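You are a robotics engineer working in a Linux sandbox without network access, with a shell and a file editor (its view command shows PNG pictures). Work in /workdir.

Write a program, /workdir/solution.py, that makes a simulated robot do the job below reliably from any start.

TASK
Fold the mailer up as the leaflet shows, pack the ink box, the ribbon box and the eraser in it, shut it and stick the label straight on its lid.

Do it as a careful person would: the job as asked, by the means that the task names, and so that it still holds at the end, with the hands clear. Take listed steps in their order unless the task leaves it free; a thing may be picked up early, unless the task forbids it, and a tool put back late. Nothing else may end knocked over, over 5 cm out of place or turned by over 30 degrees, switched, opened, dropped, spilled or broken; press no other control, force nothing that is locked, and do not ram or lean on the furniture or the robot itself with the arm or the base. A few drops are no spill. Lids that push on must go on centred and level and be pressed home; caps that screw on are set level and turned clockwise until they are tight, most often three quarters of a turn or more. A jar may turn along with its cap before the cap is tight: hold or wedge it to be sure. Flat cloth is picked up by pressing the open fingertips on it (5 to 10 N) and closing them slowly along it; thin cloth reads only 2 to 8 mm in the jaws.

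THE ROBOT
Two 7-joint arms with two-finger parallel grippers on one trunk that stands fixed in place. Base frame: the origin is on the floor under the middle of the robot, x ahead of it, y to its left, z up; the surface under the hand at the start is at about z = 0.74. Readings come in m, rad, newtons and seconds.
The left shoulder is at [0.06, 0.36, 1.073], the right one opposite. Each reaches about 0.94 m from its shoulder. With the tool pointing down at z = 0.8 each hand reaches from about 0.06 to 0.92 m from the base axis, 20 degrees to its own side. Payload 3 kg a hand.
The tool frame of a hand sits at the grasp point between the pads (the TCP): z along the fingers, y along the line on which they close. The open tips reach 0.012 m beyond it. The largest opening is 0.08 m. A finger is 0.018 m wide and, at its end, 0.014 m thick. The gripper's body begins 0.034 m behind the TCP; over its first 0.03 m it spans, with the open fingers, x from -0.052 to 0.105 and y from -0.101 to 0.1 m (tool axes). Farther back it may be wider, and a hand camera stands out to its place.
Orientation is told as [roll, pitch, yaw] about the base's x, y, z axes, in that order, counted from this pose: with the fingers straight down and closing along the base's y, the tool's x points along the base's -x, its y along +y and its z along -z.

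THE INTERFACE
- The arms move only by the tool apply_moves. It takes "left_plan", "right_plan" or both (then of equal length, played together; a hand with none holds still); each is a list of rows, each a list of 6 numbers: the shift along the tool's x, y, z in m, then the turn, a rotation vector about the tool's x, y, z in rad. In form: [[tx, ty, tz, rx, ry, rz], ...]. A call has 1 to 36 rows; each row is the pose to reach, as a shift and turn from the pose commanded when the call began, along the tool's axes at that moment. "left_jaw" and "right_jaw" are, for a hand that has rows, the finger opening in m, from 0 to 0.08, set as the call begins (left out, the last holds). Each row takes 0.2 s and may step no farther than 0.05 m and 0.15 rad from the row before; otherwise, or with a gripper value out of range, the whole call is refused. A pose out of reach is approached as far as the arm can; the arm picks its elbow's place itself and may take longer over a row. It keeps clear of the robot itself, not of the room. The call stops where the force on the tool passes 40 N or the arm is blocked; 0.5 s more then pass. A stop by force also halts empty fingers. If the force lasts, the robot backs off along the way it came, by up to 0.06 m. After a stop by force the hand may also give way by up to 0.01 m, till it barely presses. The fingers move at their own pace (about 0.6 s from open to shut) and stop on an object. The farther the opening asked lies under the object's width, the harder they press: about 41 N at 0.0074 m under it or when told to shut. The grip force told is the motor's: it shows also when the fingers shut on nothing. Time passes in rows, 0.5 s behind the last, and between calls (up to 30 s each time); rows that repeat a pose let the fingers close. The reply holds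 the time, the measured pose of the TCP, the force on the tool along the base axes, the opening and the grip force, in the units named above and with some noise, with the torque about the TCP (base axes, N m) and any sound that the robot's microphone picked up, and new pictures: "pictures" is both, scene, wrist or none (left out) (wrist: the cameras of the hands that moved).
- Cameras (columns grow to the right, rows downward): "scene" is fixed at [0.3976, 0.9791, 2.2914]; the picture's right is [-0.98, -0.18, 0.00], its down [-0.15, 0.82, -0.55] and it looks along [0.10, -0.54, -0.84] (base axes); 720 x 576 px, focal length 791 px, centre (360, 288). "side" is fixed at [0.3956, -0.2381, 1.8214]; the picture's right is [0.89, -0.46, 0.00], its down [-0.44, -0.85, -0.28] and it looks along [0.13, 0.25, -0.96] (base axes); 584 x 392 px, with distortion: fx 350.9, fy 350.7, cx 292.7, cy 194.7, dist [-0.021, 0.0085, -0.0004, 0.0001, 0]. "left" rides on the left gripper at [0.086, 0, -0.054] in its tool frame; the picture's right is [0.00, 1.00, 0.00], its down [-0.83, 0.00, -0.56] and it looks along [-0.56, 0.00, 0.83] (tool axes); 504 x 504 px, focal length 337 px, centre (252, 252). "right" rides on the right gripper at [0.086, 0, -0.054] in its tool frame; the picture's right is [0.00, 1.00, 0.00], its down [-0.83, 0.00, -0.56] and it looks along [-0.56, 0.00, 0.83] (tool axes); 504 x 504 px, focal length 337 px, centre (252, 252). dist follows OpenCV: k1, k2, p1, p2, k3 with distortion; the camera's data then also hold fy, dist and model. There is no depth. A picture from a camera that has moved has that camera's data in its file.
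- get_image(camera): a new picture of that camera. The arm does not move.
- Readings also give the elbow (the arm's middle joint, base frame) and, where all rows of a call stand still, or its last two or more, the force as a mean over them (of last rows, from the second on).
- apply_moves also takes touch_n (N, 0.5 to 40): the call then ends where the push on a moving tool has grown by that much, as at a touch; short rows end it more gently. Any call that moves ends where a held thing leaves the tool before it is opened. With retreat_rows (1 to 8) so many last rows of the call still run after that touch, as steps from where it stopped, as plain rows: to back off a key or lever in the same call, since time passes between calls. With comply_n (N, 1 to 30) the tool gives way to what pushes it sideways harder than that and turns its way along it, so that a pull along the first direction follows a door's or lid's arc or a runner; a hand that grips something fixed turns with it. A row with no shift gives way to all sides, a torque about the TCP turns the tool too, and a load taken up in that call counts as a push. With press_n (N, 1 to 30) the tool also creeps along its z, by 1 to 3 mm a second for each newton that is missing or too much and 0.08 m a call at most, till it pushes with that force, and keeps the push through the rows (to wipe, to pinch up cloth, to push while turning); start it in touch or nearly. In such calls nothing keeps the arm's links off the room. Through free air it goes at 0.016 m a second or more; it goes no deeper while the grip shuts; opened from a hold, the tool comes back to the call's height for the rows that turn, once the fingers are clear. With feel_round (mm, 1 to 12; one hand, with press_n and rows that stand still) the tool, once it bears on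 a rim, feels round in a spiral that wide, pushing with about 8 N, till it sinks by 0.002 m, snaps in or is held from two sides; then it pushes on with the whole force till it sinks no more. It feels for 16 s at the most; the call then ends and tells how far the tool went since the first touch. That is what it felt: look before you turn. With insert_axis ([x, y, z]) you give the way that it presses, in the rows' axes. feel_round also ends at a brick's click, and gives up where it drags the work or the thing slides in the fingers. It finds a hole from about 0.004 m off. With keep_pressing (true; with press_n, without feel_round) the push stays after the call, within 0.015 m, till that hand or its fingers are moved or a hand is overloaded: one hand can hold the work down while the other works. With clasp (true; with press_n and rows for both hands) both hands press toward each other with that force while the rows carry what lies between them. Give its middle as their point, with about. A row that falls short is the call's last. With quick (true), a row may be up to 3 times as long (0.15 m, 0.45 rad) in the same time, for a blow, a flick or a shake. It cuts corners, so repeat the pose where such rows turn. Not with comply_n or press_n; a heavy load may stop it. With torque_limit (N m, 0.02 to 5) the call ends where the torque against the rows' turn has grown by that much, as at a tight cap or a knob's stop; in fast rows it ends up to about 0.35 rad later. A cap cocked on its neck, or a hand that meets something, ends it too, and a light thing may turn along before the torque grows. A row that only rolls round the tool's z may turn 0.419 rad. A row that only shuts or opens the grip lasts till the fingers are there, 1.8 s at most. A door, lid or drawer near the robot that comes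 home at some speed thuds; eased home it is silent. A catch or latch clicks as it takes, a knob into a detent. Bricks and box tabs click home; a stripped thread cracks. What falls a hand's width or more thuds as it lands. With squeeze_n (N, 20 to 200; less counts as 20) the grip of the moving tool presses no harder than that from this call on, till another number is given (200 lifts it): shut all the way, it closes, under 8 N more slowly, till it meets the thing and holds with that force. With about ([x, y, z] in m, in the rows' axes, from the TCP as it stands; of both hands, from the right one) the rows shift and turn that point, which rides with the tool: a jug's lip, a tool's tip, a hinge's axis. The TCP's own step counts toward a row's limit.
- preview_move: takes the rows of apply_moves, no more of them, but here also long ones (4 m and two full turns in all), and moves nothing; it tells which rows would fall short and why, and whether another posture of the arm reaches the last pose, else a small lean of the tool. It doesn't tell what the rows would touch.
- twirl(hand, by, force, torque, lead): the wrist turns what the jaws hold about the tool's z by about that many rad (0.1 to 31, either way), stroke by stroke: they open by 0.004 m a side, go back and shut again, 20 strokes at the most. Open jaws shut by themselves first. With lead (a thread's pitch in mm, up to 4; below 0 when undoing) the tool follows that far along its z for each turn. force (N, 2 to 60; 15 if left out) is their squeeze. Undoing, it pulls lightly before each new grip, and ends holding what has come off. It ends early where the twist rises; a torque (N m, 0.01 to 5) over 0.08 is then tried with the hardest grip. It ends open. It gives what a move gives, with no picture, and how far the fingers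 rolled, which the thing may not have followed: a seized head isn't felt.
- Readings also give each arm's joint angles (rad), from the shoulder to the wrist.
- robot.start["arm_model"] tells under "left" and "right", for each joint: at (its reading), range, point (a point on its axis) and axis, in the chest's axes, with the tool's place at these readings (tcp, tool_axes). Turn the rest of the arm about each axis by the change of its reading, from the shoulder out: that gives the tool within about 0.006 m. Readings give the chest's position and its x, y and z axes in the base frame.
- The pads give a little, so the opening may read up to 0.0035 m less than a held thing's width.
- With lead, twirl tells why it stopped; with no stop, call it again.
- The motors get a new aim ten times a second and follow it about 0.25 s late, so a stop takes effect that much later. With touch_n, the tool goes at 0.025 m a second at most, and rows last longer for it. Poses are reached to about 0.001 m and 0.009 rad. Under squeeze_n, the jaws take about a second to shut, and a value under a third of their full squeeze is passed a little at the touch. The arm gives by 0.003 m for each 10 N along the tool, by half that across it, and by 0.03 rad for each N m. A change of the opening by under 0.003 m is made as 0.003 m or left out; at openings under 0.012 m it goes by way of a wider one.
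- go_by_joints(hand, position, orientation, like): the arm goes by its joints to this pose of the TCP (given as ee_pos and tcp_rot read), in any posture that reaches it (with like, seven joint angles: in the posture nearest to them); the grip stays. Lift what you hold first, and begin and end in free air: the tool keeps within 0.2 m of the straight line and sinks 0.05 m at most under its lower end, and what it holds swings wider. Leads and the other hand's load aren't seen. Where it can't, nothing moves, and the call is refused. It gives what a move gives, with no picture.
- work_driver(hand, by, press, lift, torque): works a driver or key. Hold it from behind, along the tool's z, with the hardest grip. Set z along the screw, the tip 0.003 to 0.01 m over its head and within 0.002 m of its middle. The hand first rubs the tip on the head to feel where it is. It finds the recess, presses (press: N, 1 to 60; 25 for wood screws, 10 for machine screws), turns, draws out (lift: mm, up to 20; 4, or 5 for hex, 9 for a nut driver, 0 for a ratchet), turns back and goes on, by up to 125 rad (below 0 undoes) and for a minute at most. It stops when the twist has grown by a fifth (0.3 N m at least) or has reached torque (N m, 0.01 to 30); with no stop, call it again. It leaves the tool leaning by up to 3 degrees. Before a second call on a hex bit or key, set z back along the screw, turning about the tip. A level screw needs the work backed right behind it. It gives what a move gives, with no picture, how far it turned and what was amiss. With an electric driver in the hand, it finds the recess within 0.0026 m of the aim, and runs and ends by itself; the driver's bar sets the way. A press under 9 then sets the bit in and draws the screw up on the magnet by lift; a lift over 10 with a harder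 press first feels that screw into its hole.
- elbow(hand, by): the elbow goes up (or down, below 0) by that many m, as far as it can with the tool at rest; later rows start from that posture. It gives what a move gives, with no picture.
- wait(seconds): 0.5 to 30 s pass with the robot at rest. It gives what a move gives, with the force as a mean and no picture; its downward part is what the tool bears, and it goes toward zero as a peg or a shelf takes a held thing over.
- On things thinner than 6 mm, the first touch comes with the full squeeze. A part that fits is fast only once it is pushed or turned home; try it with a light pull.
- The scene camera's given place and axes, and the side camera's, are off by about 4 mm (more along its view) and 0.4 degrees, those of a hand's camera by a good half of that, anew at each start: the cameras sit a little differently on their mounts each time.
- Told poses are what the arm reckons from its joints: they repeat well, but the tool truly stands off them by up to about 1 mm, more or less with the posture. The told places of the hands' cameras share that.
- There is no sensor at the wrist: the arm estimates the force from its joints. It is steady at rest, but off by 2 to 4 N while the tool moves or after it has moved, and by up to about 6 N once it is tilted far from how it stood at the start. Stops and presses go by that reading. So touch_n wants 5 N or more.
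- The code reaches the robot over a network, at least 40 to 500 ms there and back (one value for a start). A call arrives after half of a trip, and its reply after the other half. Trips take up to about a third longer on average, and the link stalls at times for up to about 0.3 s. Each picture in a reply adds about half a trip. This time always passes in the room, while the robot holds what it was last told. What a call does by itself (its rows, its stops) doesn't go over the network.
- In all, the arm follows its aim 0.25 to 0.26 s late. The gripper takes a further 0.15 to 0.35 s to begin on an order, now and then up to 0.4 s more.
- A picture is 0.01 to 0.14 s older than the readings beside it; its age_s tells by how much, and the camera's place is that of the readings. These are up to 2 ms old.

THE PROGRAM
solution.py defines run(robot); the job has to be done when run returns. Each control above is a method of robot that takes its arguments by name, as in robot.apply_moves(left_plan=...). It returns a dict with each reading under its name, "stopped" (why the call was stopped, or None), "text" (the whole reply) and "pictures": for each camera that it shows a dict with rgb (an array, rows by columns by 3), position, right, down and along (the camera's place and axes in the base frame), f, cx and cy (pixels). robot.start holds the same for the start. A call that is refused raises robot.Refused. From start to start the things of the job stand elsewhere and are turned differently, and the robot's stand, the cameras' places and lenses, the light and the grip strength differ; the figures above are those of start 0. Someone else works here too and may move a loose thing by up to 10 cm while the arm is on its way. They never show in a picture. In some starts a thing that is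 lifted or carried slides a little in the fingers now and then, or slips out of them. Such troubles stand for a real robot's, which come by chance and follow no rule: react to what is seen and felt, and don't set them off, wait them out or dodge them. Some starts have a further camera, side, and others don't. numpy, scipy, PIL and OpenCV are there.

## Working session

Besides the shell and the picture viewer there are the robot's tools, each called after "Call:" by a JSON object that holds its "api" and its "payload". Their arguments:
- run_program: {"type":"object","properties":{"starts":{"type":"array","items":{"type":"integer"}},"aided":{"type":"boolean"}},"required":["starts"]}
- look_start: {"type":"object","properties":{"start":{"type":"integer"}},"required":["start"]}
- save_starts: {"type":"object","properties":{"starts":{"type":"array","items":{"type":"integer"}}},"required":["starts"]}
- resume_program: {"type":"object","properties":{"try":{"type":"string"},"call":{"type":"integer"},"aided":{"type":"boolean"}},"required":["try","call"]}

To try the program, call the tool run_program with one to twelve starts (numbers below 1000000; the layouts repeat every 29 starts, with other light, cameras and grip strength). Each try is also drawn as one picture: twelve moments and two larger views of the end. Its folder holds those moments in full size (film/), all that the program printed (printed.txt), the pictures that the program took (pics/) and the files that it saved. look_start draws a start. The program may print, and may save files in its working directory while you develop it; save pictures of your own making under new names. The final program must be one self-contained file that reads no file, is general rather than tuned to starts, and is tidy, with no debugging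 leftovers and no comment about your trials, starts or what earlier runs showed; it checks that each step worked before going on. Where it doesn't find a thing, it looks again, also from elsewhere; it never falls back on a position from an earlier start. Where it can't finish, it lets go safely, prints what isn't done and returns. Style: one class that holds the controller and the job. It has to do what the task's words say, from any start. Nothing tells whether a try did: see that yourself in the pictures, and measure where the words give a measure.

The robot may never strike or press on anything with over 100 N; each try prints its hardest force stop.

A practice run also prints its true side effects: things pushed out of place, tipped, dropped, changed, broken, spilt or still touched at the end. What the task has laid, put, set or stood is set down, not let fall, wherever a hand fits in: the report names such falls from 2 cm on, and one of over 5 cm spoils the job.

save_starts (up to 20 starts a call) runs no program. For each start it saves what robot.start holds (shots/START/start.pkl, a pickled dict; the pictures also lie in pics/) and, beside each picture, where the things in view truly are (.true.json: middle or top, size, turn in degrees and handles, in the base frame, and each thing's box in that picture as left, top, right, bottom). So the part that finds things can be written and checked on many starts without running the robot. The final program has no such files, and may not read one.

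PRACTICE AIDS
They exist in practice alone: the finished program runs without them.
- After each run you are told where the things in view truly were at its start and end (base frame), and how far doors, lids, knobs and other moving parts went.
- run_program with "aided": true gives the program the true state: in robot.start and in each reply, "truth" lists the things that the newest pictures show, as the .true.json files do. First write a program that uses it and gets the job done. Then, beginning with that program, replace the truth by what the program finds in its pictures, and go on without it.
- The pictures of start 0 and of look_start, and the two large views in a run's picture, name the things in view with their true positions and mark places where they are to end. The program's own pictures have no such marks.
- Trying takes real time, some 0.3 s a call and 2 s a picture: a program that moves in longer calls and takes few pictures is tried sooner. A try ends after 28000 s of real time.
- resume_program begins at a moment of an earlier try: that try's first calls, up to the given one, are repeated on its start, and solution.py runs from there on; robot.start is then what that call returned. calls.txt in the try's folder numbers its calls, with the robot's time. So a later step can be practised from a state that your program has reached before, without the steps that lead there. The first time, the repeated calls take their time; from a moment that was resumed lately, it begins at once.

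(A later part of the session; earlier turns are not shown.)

```bash
cd /workdir && cat src/e_fold.py dev/stub.py dev/mk.sh
```

```text
    # ---------------------------------------------------------------- working on the mailer
    # The steps are written for the right hand as the main one; they are mirrored when the left hand leads.

    def lead(self, name):
        self.main, self.other = name, HANDS[1 - HANDS.index(name)]

    def placed(self, local):
        """The world pose for one given in the mailer's frame."""
        sign = SIGN[self.main]
        return self.base @ np.diag([sign, 1, 1, 1]) @ local @ np.diag([1, sign, 1, 1])

    def local(self, target):
        sign = SIGN[self.main]
        return np.diag([sign, 1, 1, 1]) @ np.linalg.inv(self.base) @ target @ np.diag([1, sign, 1, 1])

    def tip(self, name):
        return self.local(self.measured(name))[:3, 3]

    def force(self, name):
        force = self.reading.get(name + '_mean force', self.reading[name + '_wrist_force'])
        return self.base[:3, :3].T @ force * (SIGN[self.main], 1, 1)

    def go(self, name, *path, jaw=None, **options):
        """Moves one hand through poses in the mailer's frame."""
        return self.move({name: [self.placed(target) for target in path]},
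                         jaws=None if jaw is None else {name: jaw}, **options)

    def approach(self, name, target, height=110, jaw=None):
        self.travel({name: self.placed(target)}, height, jaws=None if jaw is None else {name: jaw})

    def nudge(self, name, shift, **options):
        return self.go(name, pose(shift) @ self.local(self.aim[name]), **options)

    def lift(self, name, height):
        self.settle({name: raised(self.aim[name], height)})

    def feel(self, name, direction, force, first, stiffness, limit):
        """Creeps in a direction until the hand pushes with `force`. Returns the force that the hand then feels."""
        before, gone, step = self.force(name), 0, first
        while gone <= limit:
            self.nudge(name, step * np.array(direction), step=1.5, rest=3)
            gone += step
            felt = self.force(name) - before
            push = -felt @ direction
            if push > 0.8 * force:
                return felt
            step = (force - push) / stiffness if push > 2 else np.clip(force / stiffness, 2, 4)
        raise RuntimeError('nothing was felt where the card should be')

    def hold_down(self, name, force):
        """Presses the card below the fingertips onto the table and stays."""
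        x, y, z = self.feel(name, (0, 0, -1), force, first=8, stiffness=2, limit=25)
        self.nudge(name, (x / 5, y / 5, (z - force) / 2 - np.hypot(x, y) / 4), step=3, rest=2)

    def touch_table(self, name, at):
        """Lowers the fingertips, posed by at(height), onto the table. Returns the height that they read there."""
        self.go(name, *[at(height) for height in (18, 11, 7, 5, 3.8, 3, *np.arange(2.6, -1.7, -0.3))], rest=2)
        return self.tip(name)[2]

    def bite(self, name, at, direction, reach, force):
        """Sets the back of a finger, posed by at(distance from the hinge, height), against the edge of a flat panel.
        Returns the table's height and the distance that keeps up the push."""
        floor = self.touch_table(name, lambda height: at(reach + 7, height)) + 0.3
        self.go(name, at(reach + 7, floor), at(reach + 7, floor), at(reach + 3, floor), step=2, rest=3)
        self.feel(name, direction, force, first=3, stiffness=3, limit=12)
        return floor, reach - (self.local(self.aim[name]) - at(reach, floor))[:3, 3] @ direction

    def watch(self):
        """Views of the mailer from both sides."""
        self.travel({name: self.base @ self.viewpoint((0, 40, 30), hand(90 - 90 * SIGN[name]), 340) for name in HANDS},
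                    height=190, jaws=dict.fromkeys(HANDS, 80))
        return self.look()

    def inspect(self, expected=None, loose=()):
        """Looks at the mailer and measures its place and the `loose` hinges. The `expected` hinges are searched for
        from flat on."""
        expected = expected or {}
        self.angle.update(expected)
        views = self.watch()
        self.fit(views, [*loose, *expected], windows=(16, 16, 10, 10))
        for hinge, angle in expected.items():
            self.angle[hinge] = max([self.angle[hinge], *np.linspace(0, angle, 8)],
                                    key=lambda guess: self.overlap(views, {hinge: guess}) - 0.3 * abs(guess - angle))
        agreement = self.fit(views, [*loose, *expected], windows=(10, 10, 6, 6, 4, 4, 4))
        self.mark('inspect %.2f ' % agreement + ' '.join('%s=%.0f' % (ab(h), self.angle[h]) for h in [*loose, *expected]) + ' |')
        return views

    def calibrate(self):
        """Finds how the cameras sit on the hands, from views of the flat blank from several sides."""
        views = self.watch()
        for name in HANDS:
            self.lead(name)
            self.travel({self.main: self.placed(self.viewpoint((0, 40, 0), hand(-165), 330)),
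                         self.other: self.placed(self.viewpoint((-250, 40, 0), hand(-90, -20), 330))},
                        jaws=dict.fromkeys(HANDS, 80))
            views += self.look()
        if self.fit(views, calibrate=True, windows=(12, 12, 8, 8, 6, 6, 4, 4, 4, 4)) < 0.5:
            raise RuntimeError('the blank does not look as it should')
        self.mark('calibrated')

    def fold_front(self):
        """Lifts the front wall by its edge and creases it well beyond upright."""
        self.lead('right')

        def edge(distance, height):
            return pose([55, -51.5 - distance, height], hand(0), (0, -16, 0))

        def face(distance, height, lean=0):
            return pose([55, -51.5 - distance, height], hand(-90, lean), (-9, 0, 0))

        self.travel({'right': self.placed(pose([150, -140, 90], hand(0))),
                     'left': self.placed(pose([-20, 100, 100], hand(90, 15)))}, jaws={'right': 4, 'left': 80})
        self.go('left', pose([-15, 18, 12], hand(90, 20)))
        self.hold_down('left', 24)
        floor = 0.8
        if self.angle['front'] < 9:
            self.go('right', edge(63, 30))
            floor, radius = self.bite('right', edge, (0, 1, 0), 56, 8)
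            self.go('right', *[edge(*polar(radius, angle) + (0, floor)) for angle in range(4, 37, 4)], rest=0)
            self.go('right', *[edge(distance, floor + radius * sin(36)) for distance in (56, 70)], step=4)
        self.go('right', face(75, 30), face(62, floor + 2))
        self.go('right', *[face(54 * cos(angle), floor + max(2, 54 * sin(angle) - 9), np.interp(angle, [25, 65], [0, 15]))
                           for angle in range(10, 66, 5)], step=6)
        arc = [face(*polar(np.interp(angle, [70, 100, 140], [46, 38, 28]), angle, 1.5) + (0, 1.5), 20)
               for angle in range(72, 140, 6)]
        self.go('right', *arc, step=10, rest=2)
        self.go('right', *arc[::-2], face(60, 90, 10))
        self.lift('left', 100)
        self.inspect({'front': 68})

    def raise_back(self):
        """Lifts the lid by the tuck flap's edge until lid and back wall stay off the table."""
        self.lead('right')

        def edge(distance, height):
            return pose([-10, 51.5 + distance, height], hand(-90), (9, 0, 0))

        def about_lid(angle, radius):
            return edge(*polar(radius, angle) + (56.8, floor))

        def beneath(angle, radius, drop):
            return edge(radius * cos(angle), max(3, radius * sin(angle) - drop))

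        self.travel({'left': self.placed(pose([-60, 220, 130], hand(-90))),
                     'right': self.placed(pose([0, -15, 100], hand(-90)))}, jaws={'left': 0, 'right': 80})
        self.go('left', edge(213, 60))
        self.go('right', pose([0, -15, 14], hand(-90)))
        self.hold_down('right', 20)
        if self.angle['lid'] + self.angle['back'] < 5:
            floor, radius = self.bite('left', edge, (0, -1, 0), 206.5, 6)
            radius -= 56.8
            self.go('left', *[about_lid(angle, radius - angle / 40) for angle in (1, 2, 3, *range(4, 37, 2))], rest=0)
            self.go('left', *[about_lid(angle, radius + (36 - angle) / 3) for angle in range(34, 5, -3)], edge(215, 12), step=20)
        self.go('left', edge(213, 6), edge(211, 3), edge(206, 3), step=3)
        self.go('left', *[beneath(angle, np.interp(angle, [15, 30, 55], [205, 206.5, 208]), 17.5)
                          for angle in (5, 6, 8, 10, 12, 14, 16, 18, 21, 24, 27, 30, 35, 40, 45, 50, 55)])
        self.go('left', *[beneath(angle, 210, 22) for angle in range(55, 24, -5)], edge(215, 60))
        self.lift('right', 90)

    def fold_back(self):
        """Swings the lid over the base, which creases the back wall."""
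        self.lead('right')

        def finger(distance, height, azimuth=-45):
            return pose([-40, 51.5 + distance, height], hand(azimuth), (9, 14, 0))

        self.approach('right', pose([178, 0, 10], hand(0, 12)), jaw=70)
        self.hold_down('right', 24)
        self.go('left', finger(215, 50, -90), finger(212, 25, -90))
        self.go('left', *[finger(*polar(207, angle) - (0, 32), np.interp(angle, [35, 70], [-90, -45]))
                          for angle in range(18, 81, 5)])
        arc = [finger(*polar(174, angle, 1.5) + (0, 1.5)) for angle in (85, 92, 100, 110, 120, 130, 138, 145, 152, 157)]
        self.go('left', *arc, step=15, rest=2)
        self.go('left', *arc[::-2], finger(*polar(174, 70)), finger(*polar(174, 60)), finger(120, 230))
        self.lift('right', 90)
        self.angle['lid'] = 18
        self.inspect({'back': 67}, ['front', 'lid', 'tuck'])

    def fold_ears(self, side):
        """Creases both ears of one side inward while the other hand holds the opposite side flap down."""
        self.lead(side)
        sweep = (0, 15, 30, 45, 60, 75, 90, 105, 120, 135, 145)

        def back_ear(angle):
            turn = (rot('x', np.interp(angle, [0, 90], [0, 5])) @ rot('y', np.interp(angle, [15, 60, 90], [30, 10, 0]))
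                    @ hand(-min(angle, 90)))
            x, y = polar(np.interp(angle, [0, 90, 145], [24, 27, 28]), angle, 1.5)
            return pose([90 + x, np.interp(angle, [0, 30, 90, 135], [78, 62, 60, 61]) - y,
                         np.interp(angle, [0, 45, 90, 120], [28, 30, 25, 21])], turn, (-9, -25, 0))

        def front_ear(angle):
            azimuth = np.interp(angle, [30, 90], [-135, -90])
            x, y = polar(np.interp(angle, [0, 90, 145], [30, 32, 36]), angle, 1.5 + 9 * abs(sin(angle - azimuth)))
            return pose([90 + x, y - np.interp(angle, [0, 30, 90, 135], [82, 62, 60, 61]), 20], hand(azimuth), (0, -35, 0))

        self.travel({self.other: self.placed(pose([-178, 0, 10], hand(180, 12))),
                     self.main: self.placed(pose([200, 90, 200], hand(-20, 10)))}, height=190, jaws={self.other: 70, self.main: 50})
        self.hold_down(self.other, 24)
        self.go(self.main, *[pose(shift) @ back_ear(0) for shift in ((70, 0, 60), (40, 0, 8), (15, 0, 2), (0, 0, 0))])
        self.go(self.main, *map(back_ear, sweep), step=8, rest=2)
        self.go(self.main, back_ear(120), pose([10, -10, 10]) @ back_ear(105), pose([90, -5, 90], hand(-90, 8)), step=15)
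        self.go(self.main, *[pose(shift) @ front_ear(0) for shift in ((0, -5, 70), (0, -5, 15), (0, 0, 0))], jaw=70)
        self.go(self.main, *map(front_ear, sweep), step=8, rest=2)
        self.go(self.main, front_ear(120), pose([10, 0, 10]) @ front_ear(90), pose([15, 0, 70]) @ front_ear(90), step=15)
        self.lift(self.other, 90)
        self.inspect({f'{side} front ear': 75, f'{side} back ear': 75}, ['front', 'back', 'lid', 'tuck'])

    def hold_front(self):
        """The other hand pinches the front wall upright and presses it down."""
        turn = hand(180, 8)
        middle = -51.5 - 25 * cos(self.angle['front'])
        self.travel({self.other: self.placed(pose([-66, middle, 110], turn)),
                     self.main: self.placed(pose([215, -22, 110], hand(-90)))}, height=190, jaws={self.other: 70, self.main: 4})
        self.go(self.other, pose([-66, middle, 45], turn), pose([-66, middle, 24], turn))
        self.go(self.other, pose([-66, -51.5, 24], turn), jaw=0, step=3, rest=5)
        if not 0.8 < 1000 * self.reading[self.other + '_opening'] < 6:
            raise RuntimeError('the front wall was not caught')
        self.nudge(self.other, (0, 0, -6), step=2, rest=2)

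    def fold_inner(self):
        """Lifts the inner wall by its edge and folds it back onto the outer wall."""
        def edge(distance, height, y=-22):
            return pose([153.7 + distance, y, height], hand(-90), (0, 16, 0))

        self.go(self.main, edge(64, 80), edge(64, 30), jaw=4)
        floor, radius = self.bite(self.main, edge, (-1, 0, 0), 56.3, 8)
        self.go(self.main, *[edge(*polar(radius, angle) + (0, floor)) for angle in range(3, 52, 3)],
                *[edge(*polar(radius + (51 - angle) / 4, angle) + (0, floor)) for angle in range(48, 11, -4)],
                edge(66, 10), edge(62, 3))
        self.go(self.main, *[edge(54 * cos(angle), max(3, floor + 54 * sin(angle) - 9)) for angle in range(10, 71, 5)], step=6)
        self.go(self.main, *[edge(*polar(np.interp(angle, [70, 120], [42, 48]), angle, 3) + (-1.5, 5),
                                  np.interp(angle, [80, 130], [-22, 0])) for angle in range(76, 173, 6)], rest=2)
        self.go(self.main, *[pose([x, 0, z], hand(-90)) for x, z in ((135, 32), (158, 52), (180, 62), (182, 80))])

    @staticmethod
    def astride(x, z, roll, at=(0, 0, 0), lean=-12):
        """A pose with the jaws across the side wall, rolled outward."""
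        return pose([x, -15, z], rot('y', roll) @ hand(-90, lean), at)

    def raise_outer(self):
        """Raises the outer wall by the inner one, pushes it upright, and ends with the palm over its ridge."""
        def pinched(angle):
            roll = np.interp(angle, [10, 70], [0, 14])
            return self.astride(*polar(63.8, angle) + polar(20.5, 90 + roll) + (93.3, 1.5), -roll)

        def pad(x, z, roll, gap=80, lean=-12):
            return self.astride(x, z, roll, (0, -gap / 2, 0), lean)

        upright = polar(49, 88) + (93.3, 1.5)
        self.go(self.main, *[self.astride(160, z, 0) for z in (80, 79, 78, 60, 35, 25, 22)], jaw=40)
        self.go(self.main, self.astride(157, 22, 0), jaw=0, rest=4)
        self.go(self.main, *map(pinched, range(4, 77, 4)))
        self.go(self.main, pad(113, 83, -14, 20), jaw=20, rest=3)
        self.go(self.main, pad(140, 84, 0, 50), pad(160, 70, 20), pad(160, 40, 35), pad(150, 23, 35), jaw=80, step=12)
        self.go(self.main, *[pad(*polar(49, angle) + (93.3, 1.5), 35) for angle in range(28, 90, 4)])
        self.go(self.main, *[pad(*upright, 35, gap) for gap in (68, 56, 50)], jaw=50, rest=3)
        self.go(self.main, pad(95, 44, 30, 46, -6), pad(95, 30, 26, 46, -6), pad(94, 21, 24, 46, -6), jaw=46, step=5, rest=3)

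    def palm(self, *path, **options):
        """Moves the main hand's palm over the ridge; each step is (x, z, roll)."""
        self.go(self.main, *[self.astride(*step, (0, 0, -47), -6) for step in path], step=1.5, turn=2, **options)
        return 'click' in self.reading['text']

    def steady_walls(self):
        """The side wall jams the front ear, so that the other hand can leave the front wall and push the back one upright."""
        held = pose([0, 1.5, 0]) @ pose(self.tip(self.other), rot('x', -3) @ hand(180, 8))
        self.go(self.other, held)
        self.palm((92, 66, 24), (91, 62, 23), (88, 61.5, 22), rest=2)
        self.go(self.other, held, jaw=20, rest=2)
        self.aim[self.other] = self.measured(self.other)
        self.palm((85, 61.5, 21), rest=2)
        self.go(self.other, pose(held[:3, 3] - (0, 1.5, 0), hand(180, 8)), jaw=45)
        self.go(self.other, pose([-66, -55, 75], hand(180, 8)), pose([-120, -55, 90], hand(180, 8)))
        self.go(self.other, pose([-230, 0, 130], hand(170, 8)), pose([-230, 140, 130], hand(120, 15)),
                pose([-85, 160, 85], hand(90, 35)), pose([-85, 115, 46], hand(90, 35)), jaw=80, rest=0)
        self.go(self.other, pose([-85, 62, 46], hand(90, 35)), step=6, rest=2)

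    def latch(self, x):
        """With the ridge flipped over at x, draws the inner wall in and presses its tab into the base's slot."""
        for dx, z, gap in ((-4, 61, 24), (-1, 64, 16), (0, 66, 12), (0, 66, 8)):
            self.palm((x + dx, z, 0), jaw=gap, rest=3)
        clicked = any(self.palm((x, z, 0), rest=3) for z in (60, 57, 55, 53, 51))
        self.palm((x, 58, 0), jaw=30, rest=4)
        self.palm((x, 54, 0), rest=2)
        return clicked

    def tip_lid_back(self):
        """The other hand bends the lid backward, out of the wrists' way."""
        def finger(angle):
            y, z = polar(125, 90 - angle, -16)
            return pose([-60, 53 + y, 58 + z], hand(180))

        self.go(self.other, pose([-85, 115, 46], hand(90, 35)), pose([-85, 160, 85], hand(90, 35)),
                pose([-220, 140, 190], hand(130, 15)), pose([-200, -15, 190], hand(180)), pose([-60, -15, 190], hand(180)), jaw=0)
        self.go(self.other, *map(finger, range(-10, 71, 10)))
        self.go(self.other, *map(finger, range(60, -1, -20)), pose([-160, 0, 190], hand(180)))

    def fold_side(self, side):
        self.lead(side)
        first = side == 'right'
        self.hold_front()
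        self.fold_inner()
        self.raise_outer()
        if first:
            self.steady_walls()
            self.palm((79, 60, 10), (72, 57, 0), (67, 54, 0), (68, 54, 0), rest=2)
            clicked = self.latch(72)
            self.base = self.base @ pose([(self.tip(side)[0] - 90) * SIGN[side], 0, 0])
            self.tip_lid_back()
        else:
            self.palm((92, 66, 24), (91, 61, 22), (87, 60, 10), (84, 57, 0), (82, 54, 0), rest=2)
            clicked = self.latch(90)
            self.let_go(self.other, 40)
        self.lift(side, 80)
        self.mark('click %s' % clicked)
        self.angle.update({'front': 89, 'back': 89, 'lid': -30, f'{side} front ear': 90, f'{side} back ear': 90,
                           f'{side} ridge': 85, f'{side} inner': 95, f'{side} outer': 90})
        self.inspect(None, ['front', 'back', 'lid', 'tuck', f'{side} outer'])



# ======================= dev stub
import os, pickle, time, sys, traceback
SH={'mailer front wall':'front','mailer back wall':'back','mailer lid':'lid','mailer tuck flap':'tuck'}
for s_ in HANDS:
    for a_,b_ in(('front ear','front ear'),('back ear','back ear'),('outer wall','outer'),('wall top','ridge'),('inner wall','inner'),('lid wing','wing')): SH[f'mailer {s_} {a_}']=f'{s_} {b_}'
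def ab(n): return n if ' ' not in n else n[0].upper()+''.join(w[0] for w in n.split()[1:])
class Spy:
    def __init__(s,r):
        s.r=r; s.start=r.start; s.Refused=r.Refused; s.n=0; s.T={}; s.now={}; s.job=None; s.f=open('log.txt','w'); s.up(r.start)
    def up(s,r):
        if 'truth' in r: s.now={t['name']:t for t in r['truth']}; s.T.update(s.now)
    def line(s,r,names=HANDS):
        j=s.job; o=''
        if 'left_ee_pos' not in r: return o
        B=np.eye(4) if j.base is None else np.linalg.inv(j.base)
        for h in names:
            R=Rotation.from_euler('xyz',r[h+'_tcp_rot']).as_matrix()@hand(180); p=apply(B,1e3*np.array(r[h+'_ee_pos'])+R[:,2]*TIP); F=B[:3,:3]@r.get(h+'_mean force',r[h+'_wrist_force'])
            o+=f" {h[0].upper()}({p[0]:.1f},{p[1]:.1f},{p[2]:.1f}) F({F[0]:.0f},{F[1]:.0f},{F[2]:.0f}) o{r[h+'_opening']*1e3:.1f} q{r[h+'_joint angles'][4]:.1f},{r[h+'_joint angles'][5]:.1f}"
        m=s.now.get('mailer')
        if m and j.base is not None:
            p=apply(B,1e3*np.array(m['centre'])); o+=f" M({p[0]:.0f},{p[1]:.0f},{p[2]:.0f} y{wrap(m['yaw']-heading(j.base)):.0f} t{m['tilt']})"
        o+=' '+' '.join(f"{ab(SH[n])}={t['now']:.0f}" for n,t in sorted(s.now.items(),key=lambda x:SH.get(x[0],'')) if n in SH and abs(t['now'])>.7)
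        if r.get('stopped'): o+=' STOP '+r['stopped'][:110]
        for l in r['text'].split('\n'):
            if any(w in l for w in('heard','short','leant','out of reach')): o+=' | '+l[:160]
        return o
    def __getattr__(s,k):
        fn=getattr(s.r,k)
        def call(**a):
            r=fn(**a); s.n+=1; s.up(r); names=[h for h in HANDS if h+'_plan' in a or a.get('hand')==h]
            fr=[f.name for f in traceback.extract_stack() if f.filename==__file__ or f.filename.endswith('solution.py')]
            fr=[f for f in fr if f not in('run','call','move','go','wrapped','<module>','stage','attempt')]
            s.f.write(f"[{s.n}] {r.get('clock',0):.0f}s {'.'.join(fr[-2:])}{s.line(r,names)}\n"); s.f.flush(); return r
        return call
def dev(robot,stages,resume=None):
    spy=Spy(robot); j=MailerJob(spy); spy.job=j
    if resume:
        import glob
        S=pickle.load(open(glob.glob('/workdir/runs/%s/state_%d.pkl'%resume)[0],'rb')); j.__dict__.update(S); spy.n=resume[1]
    sv=j.overview
    def overview(*a):
        V=sv(*a); pickle.dump(([{k:v for k,v in w.items() if k in('hand','told','f','cx','cy')} for w in V],spy.T),open('views_%d.pkl'%spy.n,'wb')); return V
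    dv=j.develop
    def develop(name,pic):
        pickle.dump((name,pic,{k:v for k,v in j.reading.items() if k!='pictures'},{k:v for k,v in j.__dict__.items() if k in('base','angle','mount','grey','brown','items')},spy.now),open('look_%03d_%s.pkl'%(spy.n,name),'wb')); return dv(name,pic)
    j.develop=develop
    def mark(tag):
        pickle.dump({k:v for k,v in j.__dict__.items() if k not in('robot','reading') and not callable(v)},open('state_%d.pkl'%spy.n,'wb'))
        print(f'[{spy.n}] {j.reading["clock"]:.0f}s',tag,spy.line(j.reading,()),flush=True)
    j.mark=mark; j.spy=lambda: spy
    for st in stages:
        try: (st(j) if callable(st) else eval('j.'+st))
        except RuntimeError as e: print('FAILED',st,e); mark('fail'); break
        mark(st if isinstance(st,str) else st.__name__)
#!/bin/bash
# usage: mk.sh 'python body of run(robot)'
cd /workdir; (cat src/*.py | sed '/^def run(robot)/,$d'; cat dev/stub.py; echo "def run(robot):"; echo "$1" | sed 's/^/    /') > solution.py; python3 -m pyflakes solution.py 2>/dev/null; python3 -m py_compile solution.py
```

```bash
cd /workdir && cat dev/steps.py
```

```text
from lib import *
import model
def cs(a): return np.cos(a*D),np.sin(a*D)
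def see_all(c):
    c.m(left=([-110,70,300],H(-90,-30)),right=([150,70,300],H(-90,-30)),left_jaw=0,right_jaw=0,pictures='both')
    c.m(left=([-200,200,180],H(135)))
def press(c,h,p,R,n=20,via=[],jaw=.08):
    c.m(**{h:via+[([p[0],p[1],60],R),([p[0],p[1],p[2]+7],R)],h+'_jaw':jaw}); c.hold(h,n)
def up(c,h,dz=.06):
    p,R=c.cmd[h]; c.move(**{h:(p+[0,0,dz],R)},hold=2)
    if np.linalg.norm(c.meas(h)[0]-c.cmd[h][0])>.003: c.sync(h)
def cmdtip(c,h): return c.MR.T@(c.cmd[h][0]+c.cmd[h][1]@[0,0,.012]-c.Mo)*1000
def poser(hinge,az,R,off):
    o=np.array([*cs(az),0]); hp=np.array([*hinge,0.])
    return lambda u,z,R=R: at(hp+o*u+[0,0,z],R,off)
def bite(c,h,hinge,az,L,R,off,holder,n=8):
    "fingertip on the table against the edge; returns z and commanded radius"
    P=poser(hinge,az,R,off); o=np.array([*cs(az),0]); hp=np.array([*hinge,0.]); off=np.array(off)
    holder()
    c.m(**{h:[P(L+7,zz) for zz in(30,18,11,7,5,3.8,3,*np.arange(2.6,-1.7,-.3))]},hold=2); z=(c.tip(h)+R@off)[2]; ang(c,f'table z{z:.2f}',h)
    c.m(**{h:P(L+3,z)},hold=3,step=.002)
    f=c.feel(h,-o,n,k=3,first=3); u=(c.tip(h)+R@off-hp)@o; r=(cmdtip(c,h)+R@off-hp)@o
    ang(c,f'bite z{z:.1f} u{u:.1f} r{r:.1f}',h)
    return P,z,u,r
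def front(c):
    h='right'; RL=H(90,20); x=55
    c.m(right=([150,-140,90],H(0)),right_jaw=.004)
    c.m(left=[([-20,200,100],H(90,0)),([-20,100,100],H(90,15)),([-15,18,12],RL)],left_jaw=.08)
    P,z,u,r=bite(c,h,(x,-51.5),-90,56,H(0),[0,-16,0],lambda:c.hold('left',24))
    c.m(right=[P(r*cs(a)[0],z+r*cs(a)[1]) for a in range(4,37,4)],hold=0); ang(c,'36')
    c.m(right=[P(56,z+r*cs(36)[1]),P(70,z+r*cs(36)[1])],step=.004); ang(c,'off')
    P=poser((x,-51.5),-90,H(-90),[-9,0,0])
    c.m(right=[P(75,30),P(62,z+2)]); 
    c.m(right=[P(54*cs(a)[0],z+max(2,54*cs(a)[1]-9),H(-90,np.interp(a,[25,65],[0,15]))) for a in range(10,66,5)],step=.006); ang(c,'65')
    cor=lambda a,rho: P(rho*cs(a)[0]+1.5*cs(a)[1],1.5+rho*cs(a)[1]-1.5*cs(a)[0],H(-90,20))
    c.m(right=[cor(a,np.interp(a,[70,100,140],[46,38,28])) for a in range(72,140,6)],step=.01,hold=2); ang(c,'front')
    c.m(right=[cor(a,np.interp(a,[70,100,140],[46,38,28])) for a in range(130,60,-10)]+[P(60,90,H(-90,10))]); ang(c,'rel')
    up(c,'left',.1)
def back(c):
    h='left'; x=-10; R=H(-90); off=[9,0,0]
    c.m(left=[([-60,150,130],H(135)),([-60,220,130],H(-135)),([x,275,60],R)],left_jaw=0)
    c.m(right=[([0,-15,90],H(-90)),([0,-15,14],H(-90))],right_jaw=.08)
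    P,z,u,r=bite(c,h,(x,51.5),90,206.5,R,off,lambda:c.hold('right',20),6)
    r-=56.8; Q=lambda a,r: P(56.8+r*cs(a)[0],z+r*cs(a)[1])
    for A in((1,2,3,4,6,8,10,12,14,16,18,20,22,24,26,28),(30,32,34,36),):
        c.m(left=[Q(a,r-a/40) for a in A],hold=0); ang(c,A[-1],h)
    c.m(left=[Q(a,r+(36-a)/3) for a in range(34,5,-3)]+[P(215,12)],step=.02); ang(c,'off',h)
    Q=lambda a,d,r=204: P(r*cs(a)[0],max(3,r*cs(a)[1]-d))
    c.m(left=[P(213,6),P(211,3),P(206,3)],step=.003); ang(c,'seat',h)
    for A in((5,6,8,10,12),(14,16,18,21),(24,27,30,35),(40,45,50,55)):
        c.m(left=[Q(a,np.interp(a,[5,30],[17,18]),np.interp(a,[5,15,30,55],[205,205,206.5,208])) for a in A],hold=0); ang(c,A[-1],h)
    c.m(left=[Q(a,22,210) for a in range(55,24,-5)]+[P(215,60)]); ang(c,'off',h)
    up(c,'right',.09)
    press(c,'right',[178,0,3],H(0,12),24,via=[([178,-40,110],H(-45,10)),([178,0,100],H(0,12))],jaw=.07)
def back2(c):
    h='left'; P=poser((-40,51.5),90,H(-45),[9,14,0]); Q=lambda a,d,r=204: P(r*cs(a)[0],max(3,r*cs(a)[1]-d))
    c.m(left=[P(222,50),P(215,30)])
    c.m(left=[Q(a,32,207) for a in range(18,81,5)]); ang(c,'80',h)
    cor=lambda a,rho=174: P(rho*cs(a)[0]+1.5*cs(a)[1],1.5+rho*cs(a)[1]-1.5*cs(a)[0])
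    for A in((85,92,100,110),(120,130),(138,),(145,),(152,),(157,)):
        c.m(left=[cor(a) for a in A]); ang(c,A[-1],h)
    c.m(left=[cor(a) for a in range(140,59,-10)]+[P(120,230)]); ang(c,'rel',h)
def mir(s,pose):
    if s>0: return pose
    M=np.diag([-1.,1,1]); return (M@np.array(pose[0],float),M@pose[1]@np.diag([1.,-1,1]))
def back_ear_path(g=50):
    out=[]
    for e in(0,15,30,45,60,75,90,105,120,135,145):
        R=Rx(np.interp(e,[0,90],[0,5]))@Ry(np.interp(e,[0,15,60,90],[30,30,10,0]))@H(-min(e,90)); z=np.interp(e,[0,45,90,120],[28,30,25,21])
        y0=np.interp(e,[0,30,90,135],[78,62,60,61]); rho=np.interp(e,[0,90,145],[24,27,28])
        p=[90+rho*cs(e)[0]+1.5*cs(e)[1],y0-rho*cs(e)[1]+1.5*cs(e)[0],z]
        out.append((e,at(p,R,[-9,-g/2,0])))
    return out
def ears(c,s):
    h='right' if s>0 else 'left'; M=lambda L:[mir(s,p) for p in L]
    B=back_ear_path(); p0,R0_=B[0][1]
    c.m(**{h:M([([200,110,220],H(-45,10)),(p0+[70,0,60],R0_),(p0+[40,0,8],R0_),(p0+[15,0,2],R0_),(p0,R0_)]),h+'_jaw':.05})
    for i in range(1,11,2): c.m(**{h:M([B[i][1],B[i+1][1]])},step=.008); ang(c,B[i+1][0],h)
    c.m(**{h:M([B[8][1],(B[7][1][0]+[10,-10,10],B[7][1][1]),([90,-5,90],H(-90,8))])},step=.015); ang(c,'rel',h)
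    B=front_ear_path(); p0,R0_=B[0][1]
    c.m(**{h:M([(p0+[0,-5,70],R0_),(p0+[0,-5,15],R0_),(p0,R0_)]),h+'_jaw':.07})
    for i in range(1,11,2): c.m(**{h:M([B[i][1],B[i+1][1]])},step=.008); ang(c,B[i+1][0],h)
    c.m(**{h:M([B[8][1],(B[6][1][0]+[10,0,10],B[6][1][1]),(B[6][1][0]+[15,0,70],B[6][1][1])])},step=.015); ang(c,'rel',h)
def front_ear_path(g=70):
    out=[]
    for e in(0,15,30,45,60,75,90,105,120,135,145):
        az=np.interp(e,[30,90],[-135,-90]); R=H(az); z=20; rel=e-(az+180)
        y0=np.interp(e,[0,30,90,135],[82,62,60,61]); rho=np.interp(e,[0,90,145],[30,32,36]); d=1.5+9*abs(cs(rel)[1])
        p=[90+rho*cs(e)[0]+d*cs(e)[1],-y0+rho*cs(e)[1]-d*cs(e)[0],z]
        out.append((e,at(p,R,[0,-g/2,0])))
    return out
def pinch_front(c,s):
    "the hand of side s pinches the front wall"
    h='right' if s>0 else 'left'; M=lambda L:[mir(s,p) for p in L]; R=H(0,8)
    c.m(**{h:M([([66,-60,110],R),([66,-60,45],R),([66,-60,24],R)]),h+'_jaw':.07})
    c.m(**{h:M([([66,-51.5,24],R)]),h+'_jaw':0},step=.003,hold=5); ang(c,'pinched %.1f'%(c.last[h+'_opening']*1e3),h)
def side_a(c,s):
    h='right' if s>0 else 'left'; o='left' if s>0 else 'right'; M=lambda L:[mir(s,p) for p in L]; R=H(-90); y=-22
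    mv=lambda L,**k: c.m(**{h:M(L)},**k)
    P=lambda u,z,g=4,y=y: at([153.7+u,y,z],R,[0,g/2+14,0])
    mv([P(64,80),P(64,30)],**{h+'_jaw':.004})
    p,Rr=c.cmd[o]; c.move(**{o:(p-[0,0,.006],Rr)},step=.002,hold=2); ang(c,'holder',o)
    mv([P(63,zz) for zz in(18,11,7,5,3.8,3,*np.arange(2.6,-1.7,-.3))],hold=2); z=c.tip(h)[2]
    z+=.5; mv([P(63,z),P(63,z),P(59.3,z)],hold=3,step=.002); c.feel(h,[-s,0,0],8,k=3,first=3)
    u=s*c.tip(h)[0]-16-153.7; r=s*cmdtip(c,h)[0]-16-153.7; ang(c,f'bite z{z:.1f} u{u:.1f} r{r:.1f}',h)
    for A in(range(3,25,3),range(27,40,3),range(42,52,3)):
        mv([P(r*cs(a)[0],z+r*cs(a)[1]) for a in A],hold=0); ang(c,A[-1],h)
    mv([P((r+(51-a)/4)*cs(a)[0],z+(r+(51-a)/4)*cs(a)[1]) for a in range(48,11,-4)]+[P(66,10),P(62,3)]); ang(c,'off',h)
    for A in(range(10,41,5),range(45,71,5)):
        mv([P(54*cs(a)[0],max(3,z+54*cs(a)[1]-9)) for a in A],step=.006); ang(c,A[-1],h)
    cor=lambda a,rho=38: P(-1.5+rho*cs(a)[0]+3*cs(a)[1],5+rho*cs(a)[1]-3*cs(a)[0],y=np.interp(a,[80,130],[y,0]))
    for A in(range(76,101,6),range(106,140,6),range(142,173,6)):
        mv([cor(a,np.interp(a,[70,120],[42,48])) for a in A]); ang(c,A[-1],h)
def side_b(c,s,y=-15,ln=-12):
    h='right' if s>0 else 'left'; M=lambda L:[mir(s,p) for p in L]
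    mv=lambda L,**k: c.m(**{h:M(L)},**k)
    G=lambda r: Ry(r)@H(-90,ln)
    mv([([x,0,z],H(-90)) for x,z in((135,32),(158,52),(180,62),(182,80))]+[([160,y,80],G(0))])
    mv([([160,y,zz],G(0)) for zz in(79,78,60,35,25,22)],**{h+'_jaw':.04})
    mv([([157,y,22],G(0))],**{h+'_jaw':0},hold=4)
    def P(a):
        r=np.interp(a,[10,70],[0,14]); return ([93.3+63.8*cs(a)[0]-20.5*cs(r)[1],y,1.5+63.8*cs(a)[1]+20.5*cs(r)[0]],G(-r))
    mv([P(a) for a in range(4,77,4)]); ang(c,76,h)
    O=lambda x,z,r,g=80: at([x,y,z],G(r),[0,-g/2,0])
    mv([O(113,83,-14,20)],**{h+'_jaw':.02},hold=3)
    mv([O(140,84,0,50),O(160,70,20),O(160,40,35),O(150,23,35)],**{h+'_jaw':.08},step=.012); ang(c,'seat',h)
    Q=lambda a,g=80: O(93.3+49*cs(a)[0],1.5+49*cs(a)[1],35,g)
    mv([Q(a) for a in range(28,90,4)]); ang(c,88,h)
    mv([Q(88,g) for g in(68,56,50)],**{h+'_jaw':.05},hold=3)
    G=lambda r: Ry(r)@H(-90,-6)
    mv([O(95,44,30,46),O(95,30,26,46),O(94,21,24,46)],**{h+'_jaw':.046},step=.005,hold=3); ang(c,'seat',h)
def side_c(c,s,y=-15):
    h='right' if s>0 else 'left'; o='left' if s>0 else 'right'; M=lambda L:[mir(s,p) for p in L]
    mv=lambda L,**k: c.m(**{h:M(L)},**k); mo=lambda L,**k: c.m(**{o:M(L)},**k)
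    K=lambda x,z,r: at([x,y,z],Ry(r)@H(-90,-6),[0,0,-47])
    R=H(180,8); p=c.tip(o)*[s,1,1]
    mo([(p+[0,1.5,0],Rx(-3)@R)],hold=1)
    mv([K(92,66,24),K(91,62,23),K(88,61.5,22)],step=.0015,turn=.03,hold=2); ang(c,'drag',h)
    mo([(p+[0,1.5,0],Rx(-3)@R)],**{o+'_jaw':.02},hold=2); c.sync(o); ang(c,'open',h)
    mv([K(85,61.5,21)],step=.0015,turn=.03,hold=2); ang(c,'drag',h)
    mo([(p,R)],**{o+'_jaw':.045},hold=1); mo([([-66,-55,75],R),([-120,-55,90],R)]); ang(c,'free',h)
    R=H(90,35)
    mo([([-230,0,130],H(170,8)),([-230,140,130],H(120,15)),([-85,160,85],R),([-85,115,46],R)],**{o+'_jaw':.08},hold=0)
    mo([([-85,70,46],R)],step=.006,hold=2); ang(c,'B',o); print(cmdtip(c,o))
    mo([([-85,66,46],R)],step=.003,hold=2); ang(c,'B',o)
def side_d(c,s,y=-15):
    h='right' if s>0 else 'left'; M=lambda L:[mir(s,p) for p in L]
    mv=lambda L,**k: c.m(**{h:M(L)},**k)
    K=lambda x,z,r: at([x,y,z],Ry(r)@H(-90,-6),[0,0,-47])
    mv([K(79,60,10),K(72,57,0),K(67,54,0),K(68,54,0)],step=.0015,turn=.04,hold=2); ang(c,f'flip',h)
    for x,z,r,g in((69,61,0,24),(71,64,0,16),(72,66,0,12),(72,66,0,8),(72,62,0,8),(72,58,0,8),(72,54,0,8),(72,51,0,8)):
        mv([K(x,z,r)],step=.0015,turn=.04,hold=3,**{h+'_jaw':g/1000}); ang(c,f'{z} {r} {g} %.1f'%(c.last[h+'_opening']*1e3),h)
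    print([l for l in c.last['text'].split('\n') if not re.match(r'(clock|left|right|chest)[_: ]',l)])
    mv([K(72,70,0)],**{h+'_jaw':0.03},hold=4); ang(c,'open',h)
def side_e(c,s):
    h='right' if s>0 else 'left'; o='left' if s>0 else 'right'; M=lambda L:[mir(s,p) for p in L]
    mv=lambda L,**k: c.m(**{h:M(L)},**k); mo=lambda L,**k: c.m(**{o:M(L)},**k)
    R=H(90,35)
    c.Mo=c.Mo+c.MR@[(c.tip(h)[0]-90*s)/1000,0,0]
    mo([([-85,115,46],R),([-85,160,85],R),([-220,140,190],H(130,15)),([-200,-15,190],H(180,0)),([-60,-15,190],H(180,0))],**{o+'_jaw':0}); ang(c,'front of lid',o)
    L=lambda a,r=125: ([-60,53+r*cs(a)[1]-16*cs(a)[0],58+r*cs(a)[0]],H(180,0))
    mo([L(a) for a in range(-10,41,10)]); ang(c,40,o)
    mo([L(a) for a in range(50,81,10)]); ang(c,80,o)
    mo([L(a) for a in range(70,-1,-20)]+[([-220,0,190],H(180))]); ang(c,'rel',o)
    mv([([90,-18,16],H(-90,-6))],**{h+'_jaw':.03},hold=4)
    mv([([90,-18,40],H(-90,-6))],hold=1); c.sync(h); ang(c,'open',h)
    mv([([90,-18,80],H(-90,-6)),([66,-51.5,80],H(0,8)),([66,-51.5,45],H(0,8)),([66,-51.5,24],H(0,8))],**{h+'_jaw':.04}); ang(c,'down',h)
    mv([([66,-51.5,24],H(0,8))],**{h+'_jaw':0},hold=5); ang(c,'pinch',h)
    mo([([-220,-20,130],H(-90))])
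def side_f(c,s,y=-15):
    h='right' if s>0 else 'left'; M=lambda L:[mir(s,p) for p in L]
    mv=lambda L,**k: c.m(**{h:M(L)},**k)
    K=lambda x,z,r: at([x,y,z],Ry(r)@H(-90,-6),[0,0,-47])
    for x,z,r,g in((92,67,22,40),(91,66,15,30),(90,66,8,20),(90,66,2,12),(90,66,0,8),(90,62,0,8),(90,58,0,8),(90,54,0,8),(90,51,0,8)):
        mv([K(x,z,r)],step=.0015,turn=.04,hold=3,**{h+'_jaw':g/1000}); ang(c,f'{z} {r} {g} %.1f'%(c.last[h+'_opening']*1e3),h)
        if 'click' in c.last['text']: break
    mv([K(90,70,0)],**{h+'_jaw':0.03},hold=4); ang(c,'open',h)
def LF(b,x,n,sl,R,off):
    "pose in the frame of the lid leaning back by b; n toward the inside, sl along the lid"
    T=Rx(-b); return at(np.array([0,53.3,58.3])+T@[x,-n,sl],T@R,off)
def tuck(c,s,x=15,gend=.015):
    h='right' if s>0 else 'left'; M=lambda L:[mir(s,p) for p in L]
    mv=lambda L,**k: c.m(**{h:M(L)},**k); R=H(0); g=40
    bk=[0,g/2+14,0]
    mv([([170,-40,200],R),([170,110,200],R),LF(0,x+60,-15,138,R,bk),LF(0,x,-15,138,R,bk)],**{h+'_jaw':g/1000}); ang(c,'behind',h)
    mv([LF(0,x,40*cs(t)[1]-1.5*cs(t)[0],99.7+38*cs(t)[0]+1.5*cs(t)[1],R,bk) for t in range(0,91,10)],step=.01); ang(c,'90',h)
    mv([LF(0,x,26,90,R,[0,g/2,0])],step=.005); ang(c,'110',h)
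    mv([LF(0,x,12.5,88,R,[0,0,0])]*3+[LF(0,x,12.5,76,R,[0,0,0])],**{h+'_jaw':.028},step=.005); ang(c,'down',h)
    mv([LF(0,x,gend*500-1.5,74,R,[0,0,0])],**{h+'_jaw':gend},hold=4); ang(c,'flat %.1f'%(c.last[h+'_opening']*1e3),h)
    mv([LF(0,x,gend*500-1.5,74,R,[0,0,0])]*3+[LF(0,x,10,120,R,[0,0,0]),LF(0,x,10,160,R,[0,0,0])],**{h+'_jaw':.04}); ang(c,'rel',h)
def wing(c,s,sl=52,back=65):
    h='right' if s>0 else 'left'; M=lambda L:[mir(s,p) for p in L]
    mv=lambda L,**k: c.m(**{h:M(L)},**k); R=H(25,60); g=44
    bk=[-9,g/2+14,0]
    mv([([200,80,220],H(0,30)),LF(0,160,-back,sl,R,bk),LF(0,108,-back,sl,R,bk)],**{h+'_jaw':g/1000}); ang(c,'behind',h)
    mv([LF(0,108,-3,sl,R,bk)],step=.015); ang(c,'stop',h)
    mv([LF(0,82+np.interp(w,[0,60],[28,37])*cs(w)[0]+1.5*cs(w)[1],np.interp(w,[0,60],[28,37])*cs(w)[1]-1.5*cs(w)[0],sl,R,bk) for w in range(10,81,10)],step=.01); ang(c,'80',h)
    mv([LF(0,74,23,sl,R,[-9,g/2,0])],step=.005); ang(c,'110',h)
    mv([LF(0,66,11,sl,H(12,60),[-9,0,0])]*3+[LF(0,58,11,sl,H(0,60),[-9,0,0])],**{h+'_jaw':.026},step=.005); ang(c,'in',h)
    mv([LF(0,58,1,sl,H(0,60),[-9,0,0])],**{h+'_jaw':0},hold=4); ang(c,'flat %.1f'%(c.last[h+'_opening']*1e3),h)
def unwing(c,s,b=0,sl=52):
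    h='right' if s>0 else 'left'; M=lambda L:[mir(s,p) for p in L]
    mv=lambda L,**k: c.m(**{h:M(L)},**k); R=H(0,60)
    mv([LF(b,58,1,sl,R,[-9,0,0])]*4+[LF(b,70,1,sl,R,[-9,0,0]),LF(b,130,1,sl+30,R,[-9,0,0])],**{h+'_jaw':.03},step=.015); ang(c,'rel',h)
def Vpose(b,t,lam,x=30):
    "palm on the lid's corner, rear tip on the lid, front finger on the tuck"
    Cn=np.array([x,53.3-101.2*cs(b)[1]+1.5*cs(b)[0],58.3+101.2*cs(b)[0]+1.5*cs(b)[1]])
    a=44*np.tan((b-lam)*D); k=180-t-(b-lam); o=min(51*cs(k)[1],44*np.tan(k*D))+3
    R=H(0,0,-lam)
    return at(Cn,R,[0,(a-o)/2,-44]),a+o
def look(target,cam):
    "camera at cam looking at target (world), picture's right horizontal"
    a=np.array(target)-cam; a/=np.linalg.norm(a); r=np.cross(a,[0,0,1.]); r/=np.linalg.norm(r); d=np.cross(a,r)
    Mw=np.c_[r,d,a]; Mt=np.array([[0,1,0],[-.83,0,-.56],[-.56,0,.83]]).T; Mt/=np.linalg.norm(Mt,axis=0)
    R=Mw@Mt.T; return (np.array(cam)-R@[.086,0,-.054],R)
def lab(c,tag,h='right'):
    t=c.now.get('label'); print(f'[{c.n}]',tag,np.round(c.tip(h)).astype(int),np.round(c.F(h),1),'o%.1f'%(c.last[h+'_opening']*1e3),t and (np.round(c.MR.T@(np.array(t['centre'])-c.Mo)*1000),t['yaw'],t['tilt'],t['size']),short(c.last['stopped']),'q',*np.round(c.last[h+'_joint angles'][3:7],1))
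```

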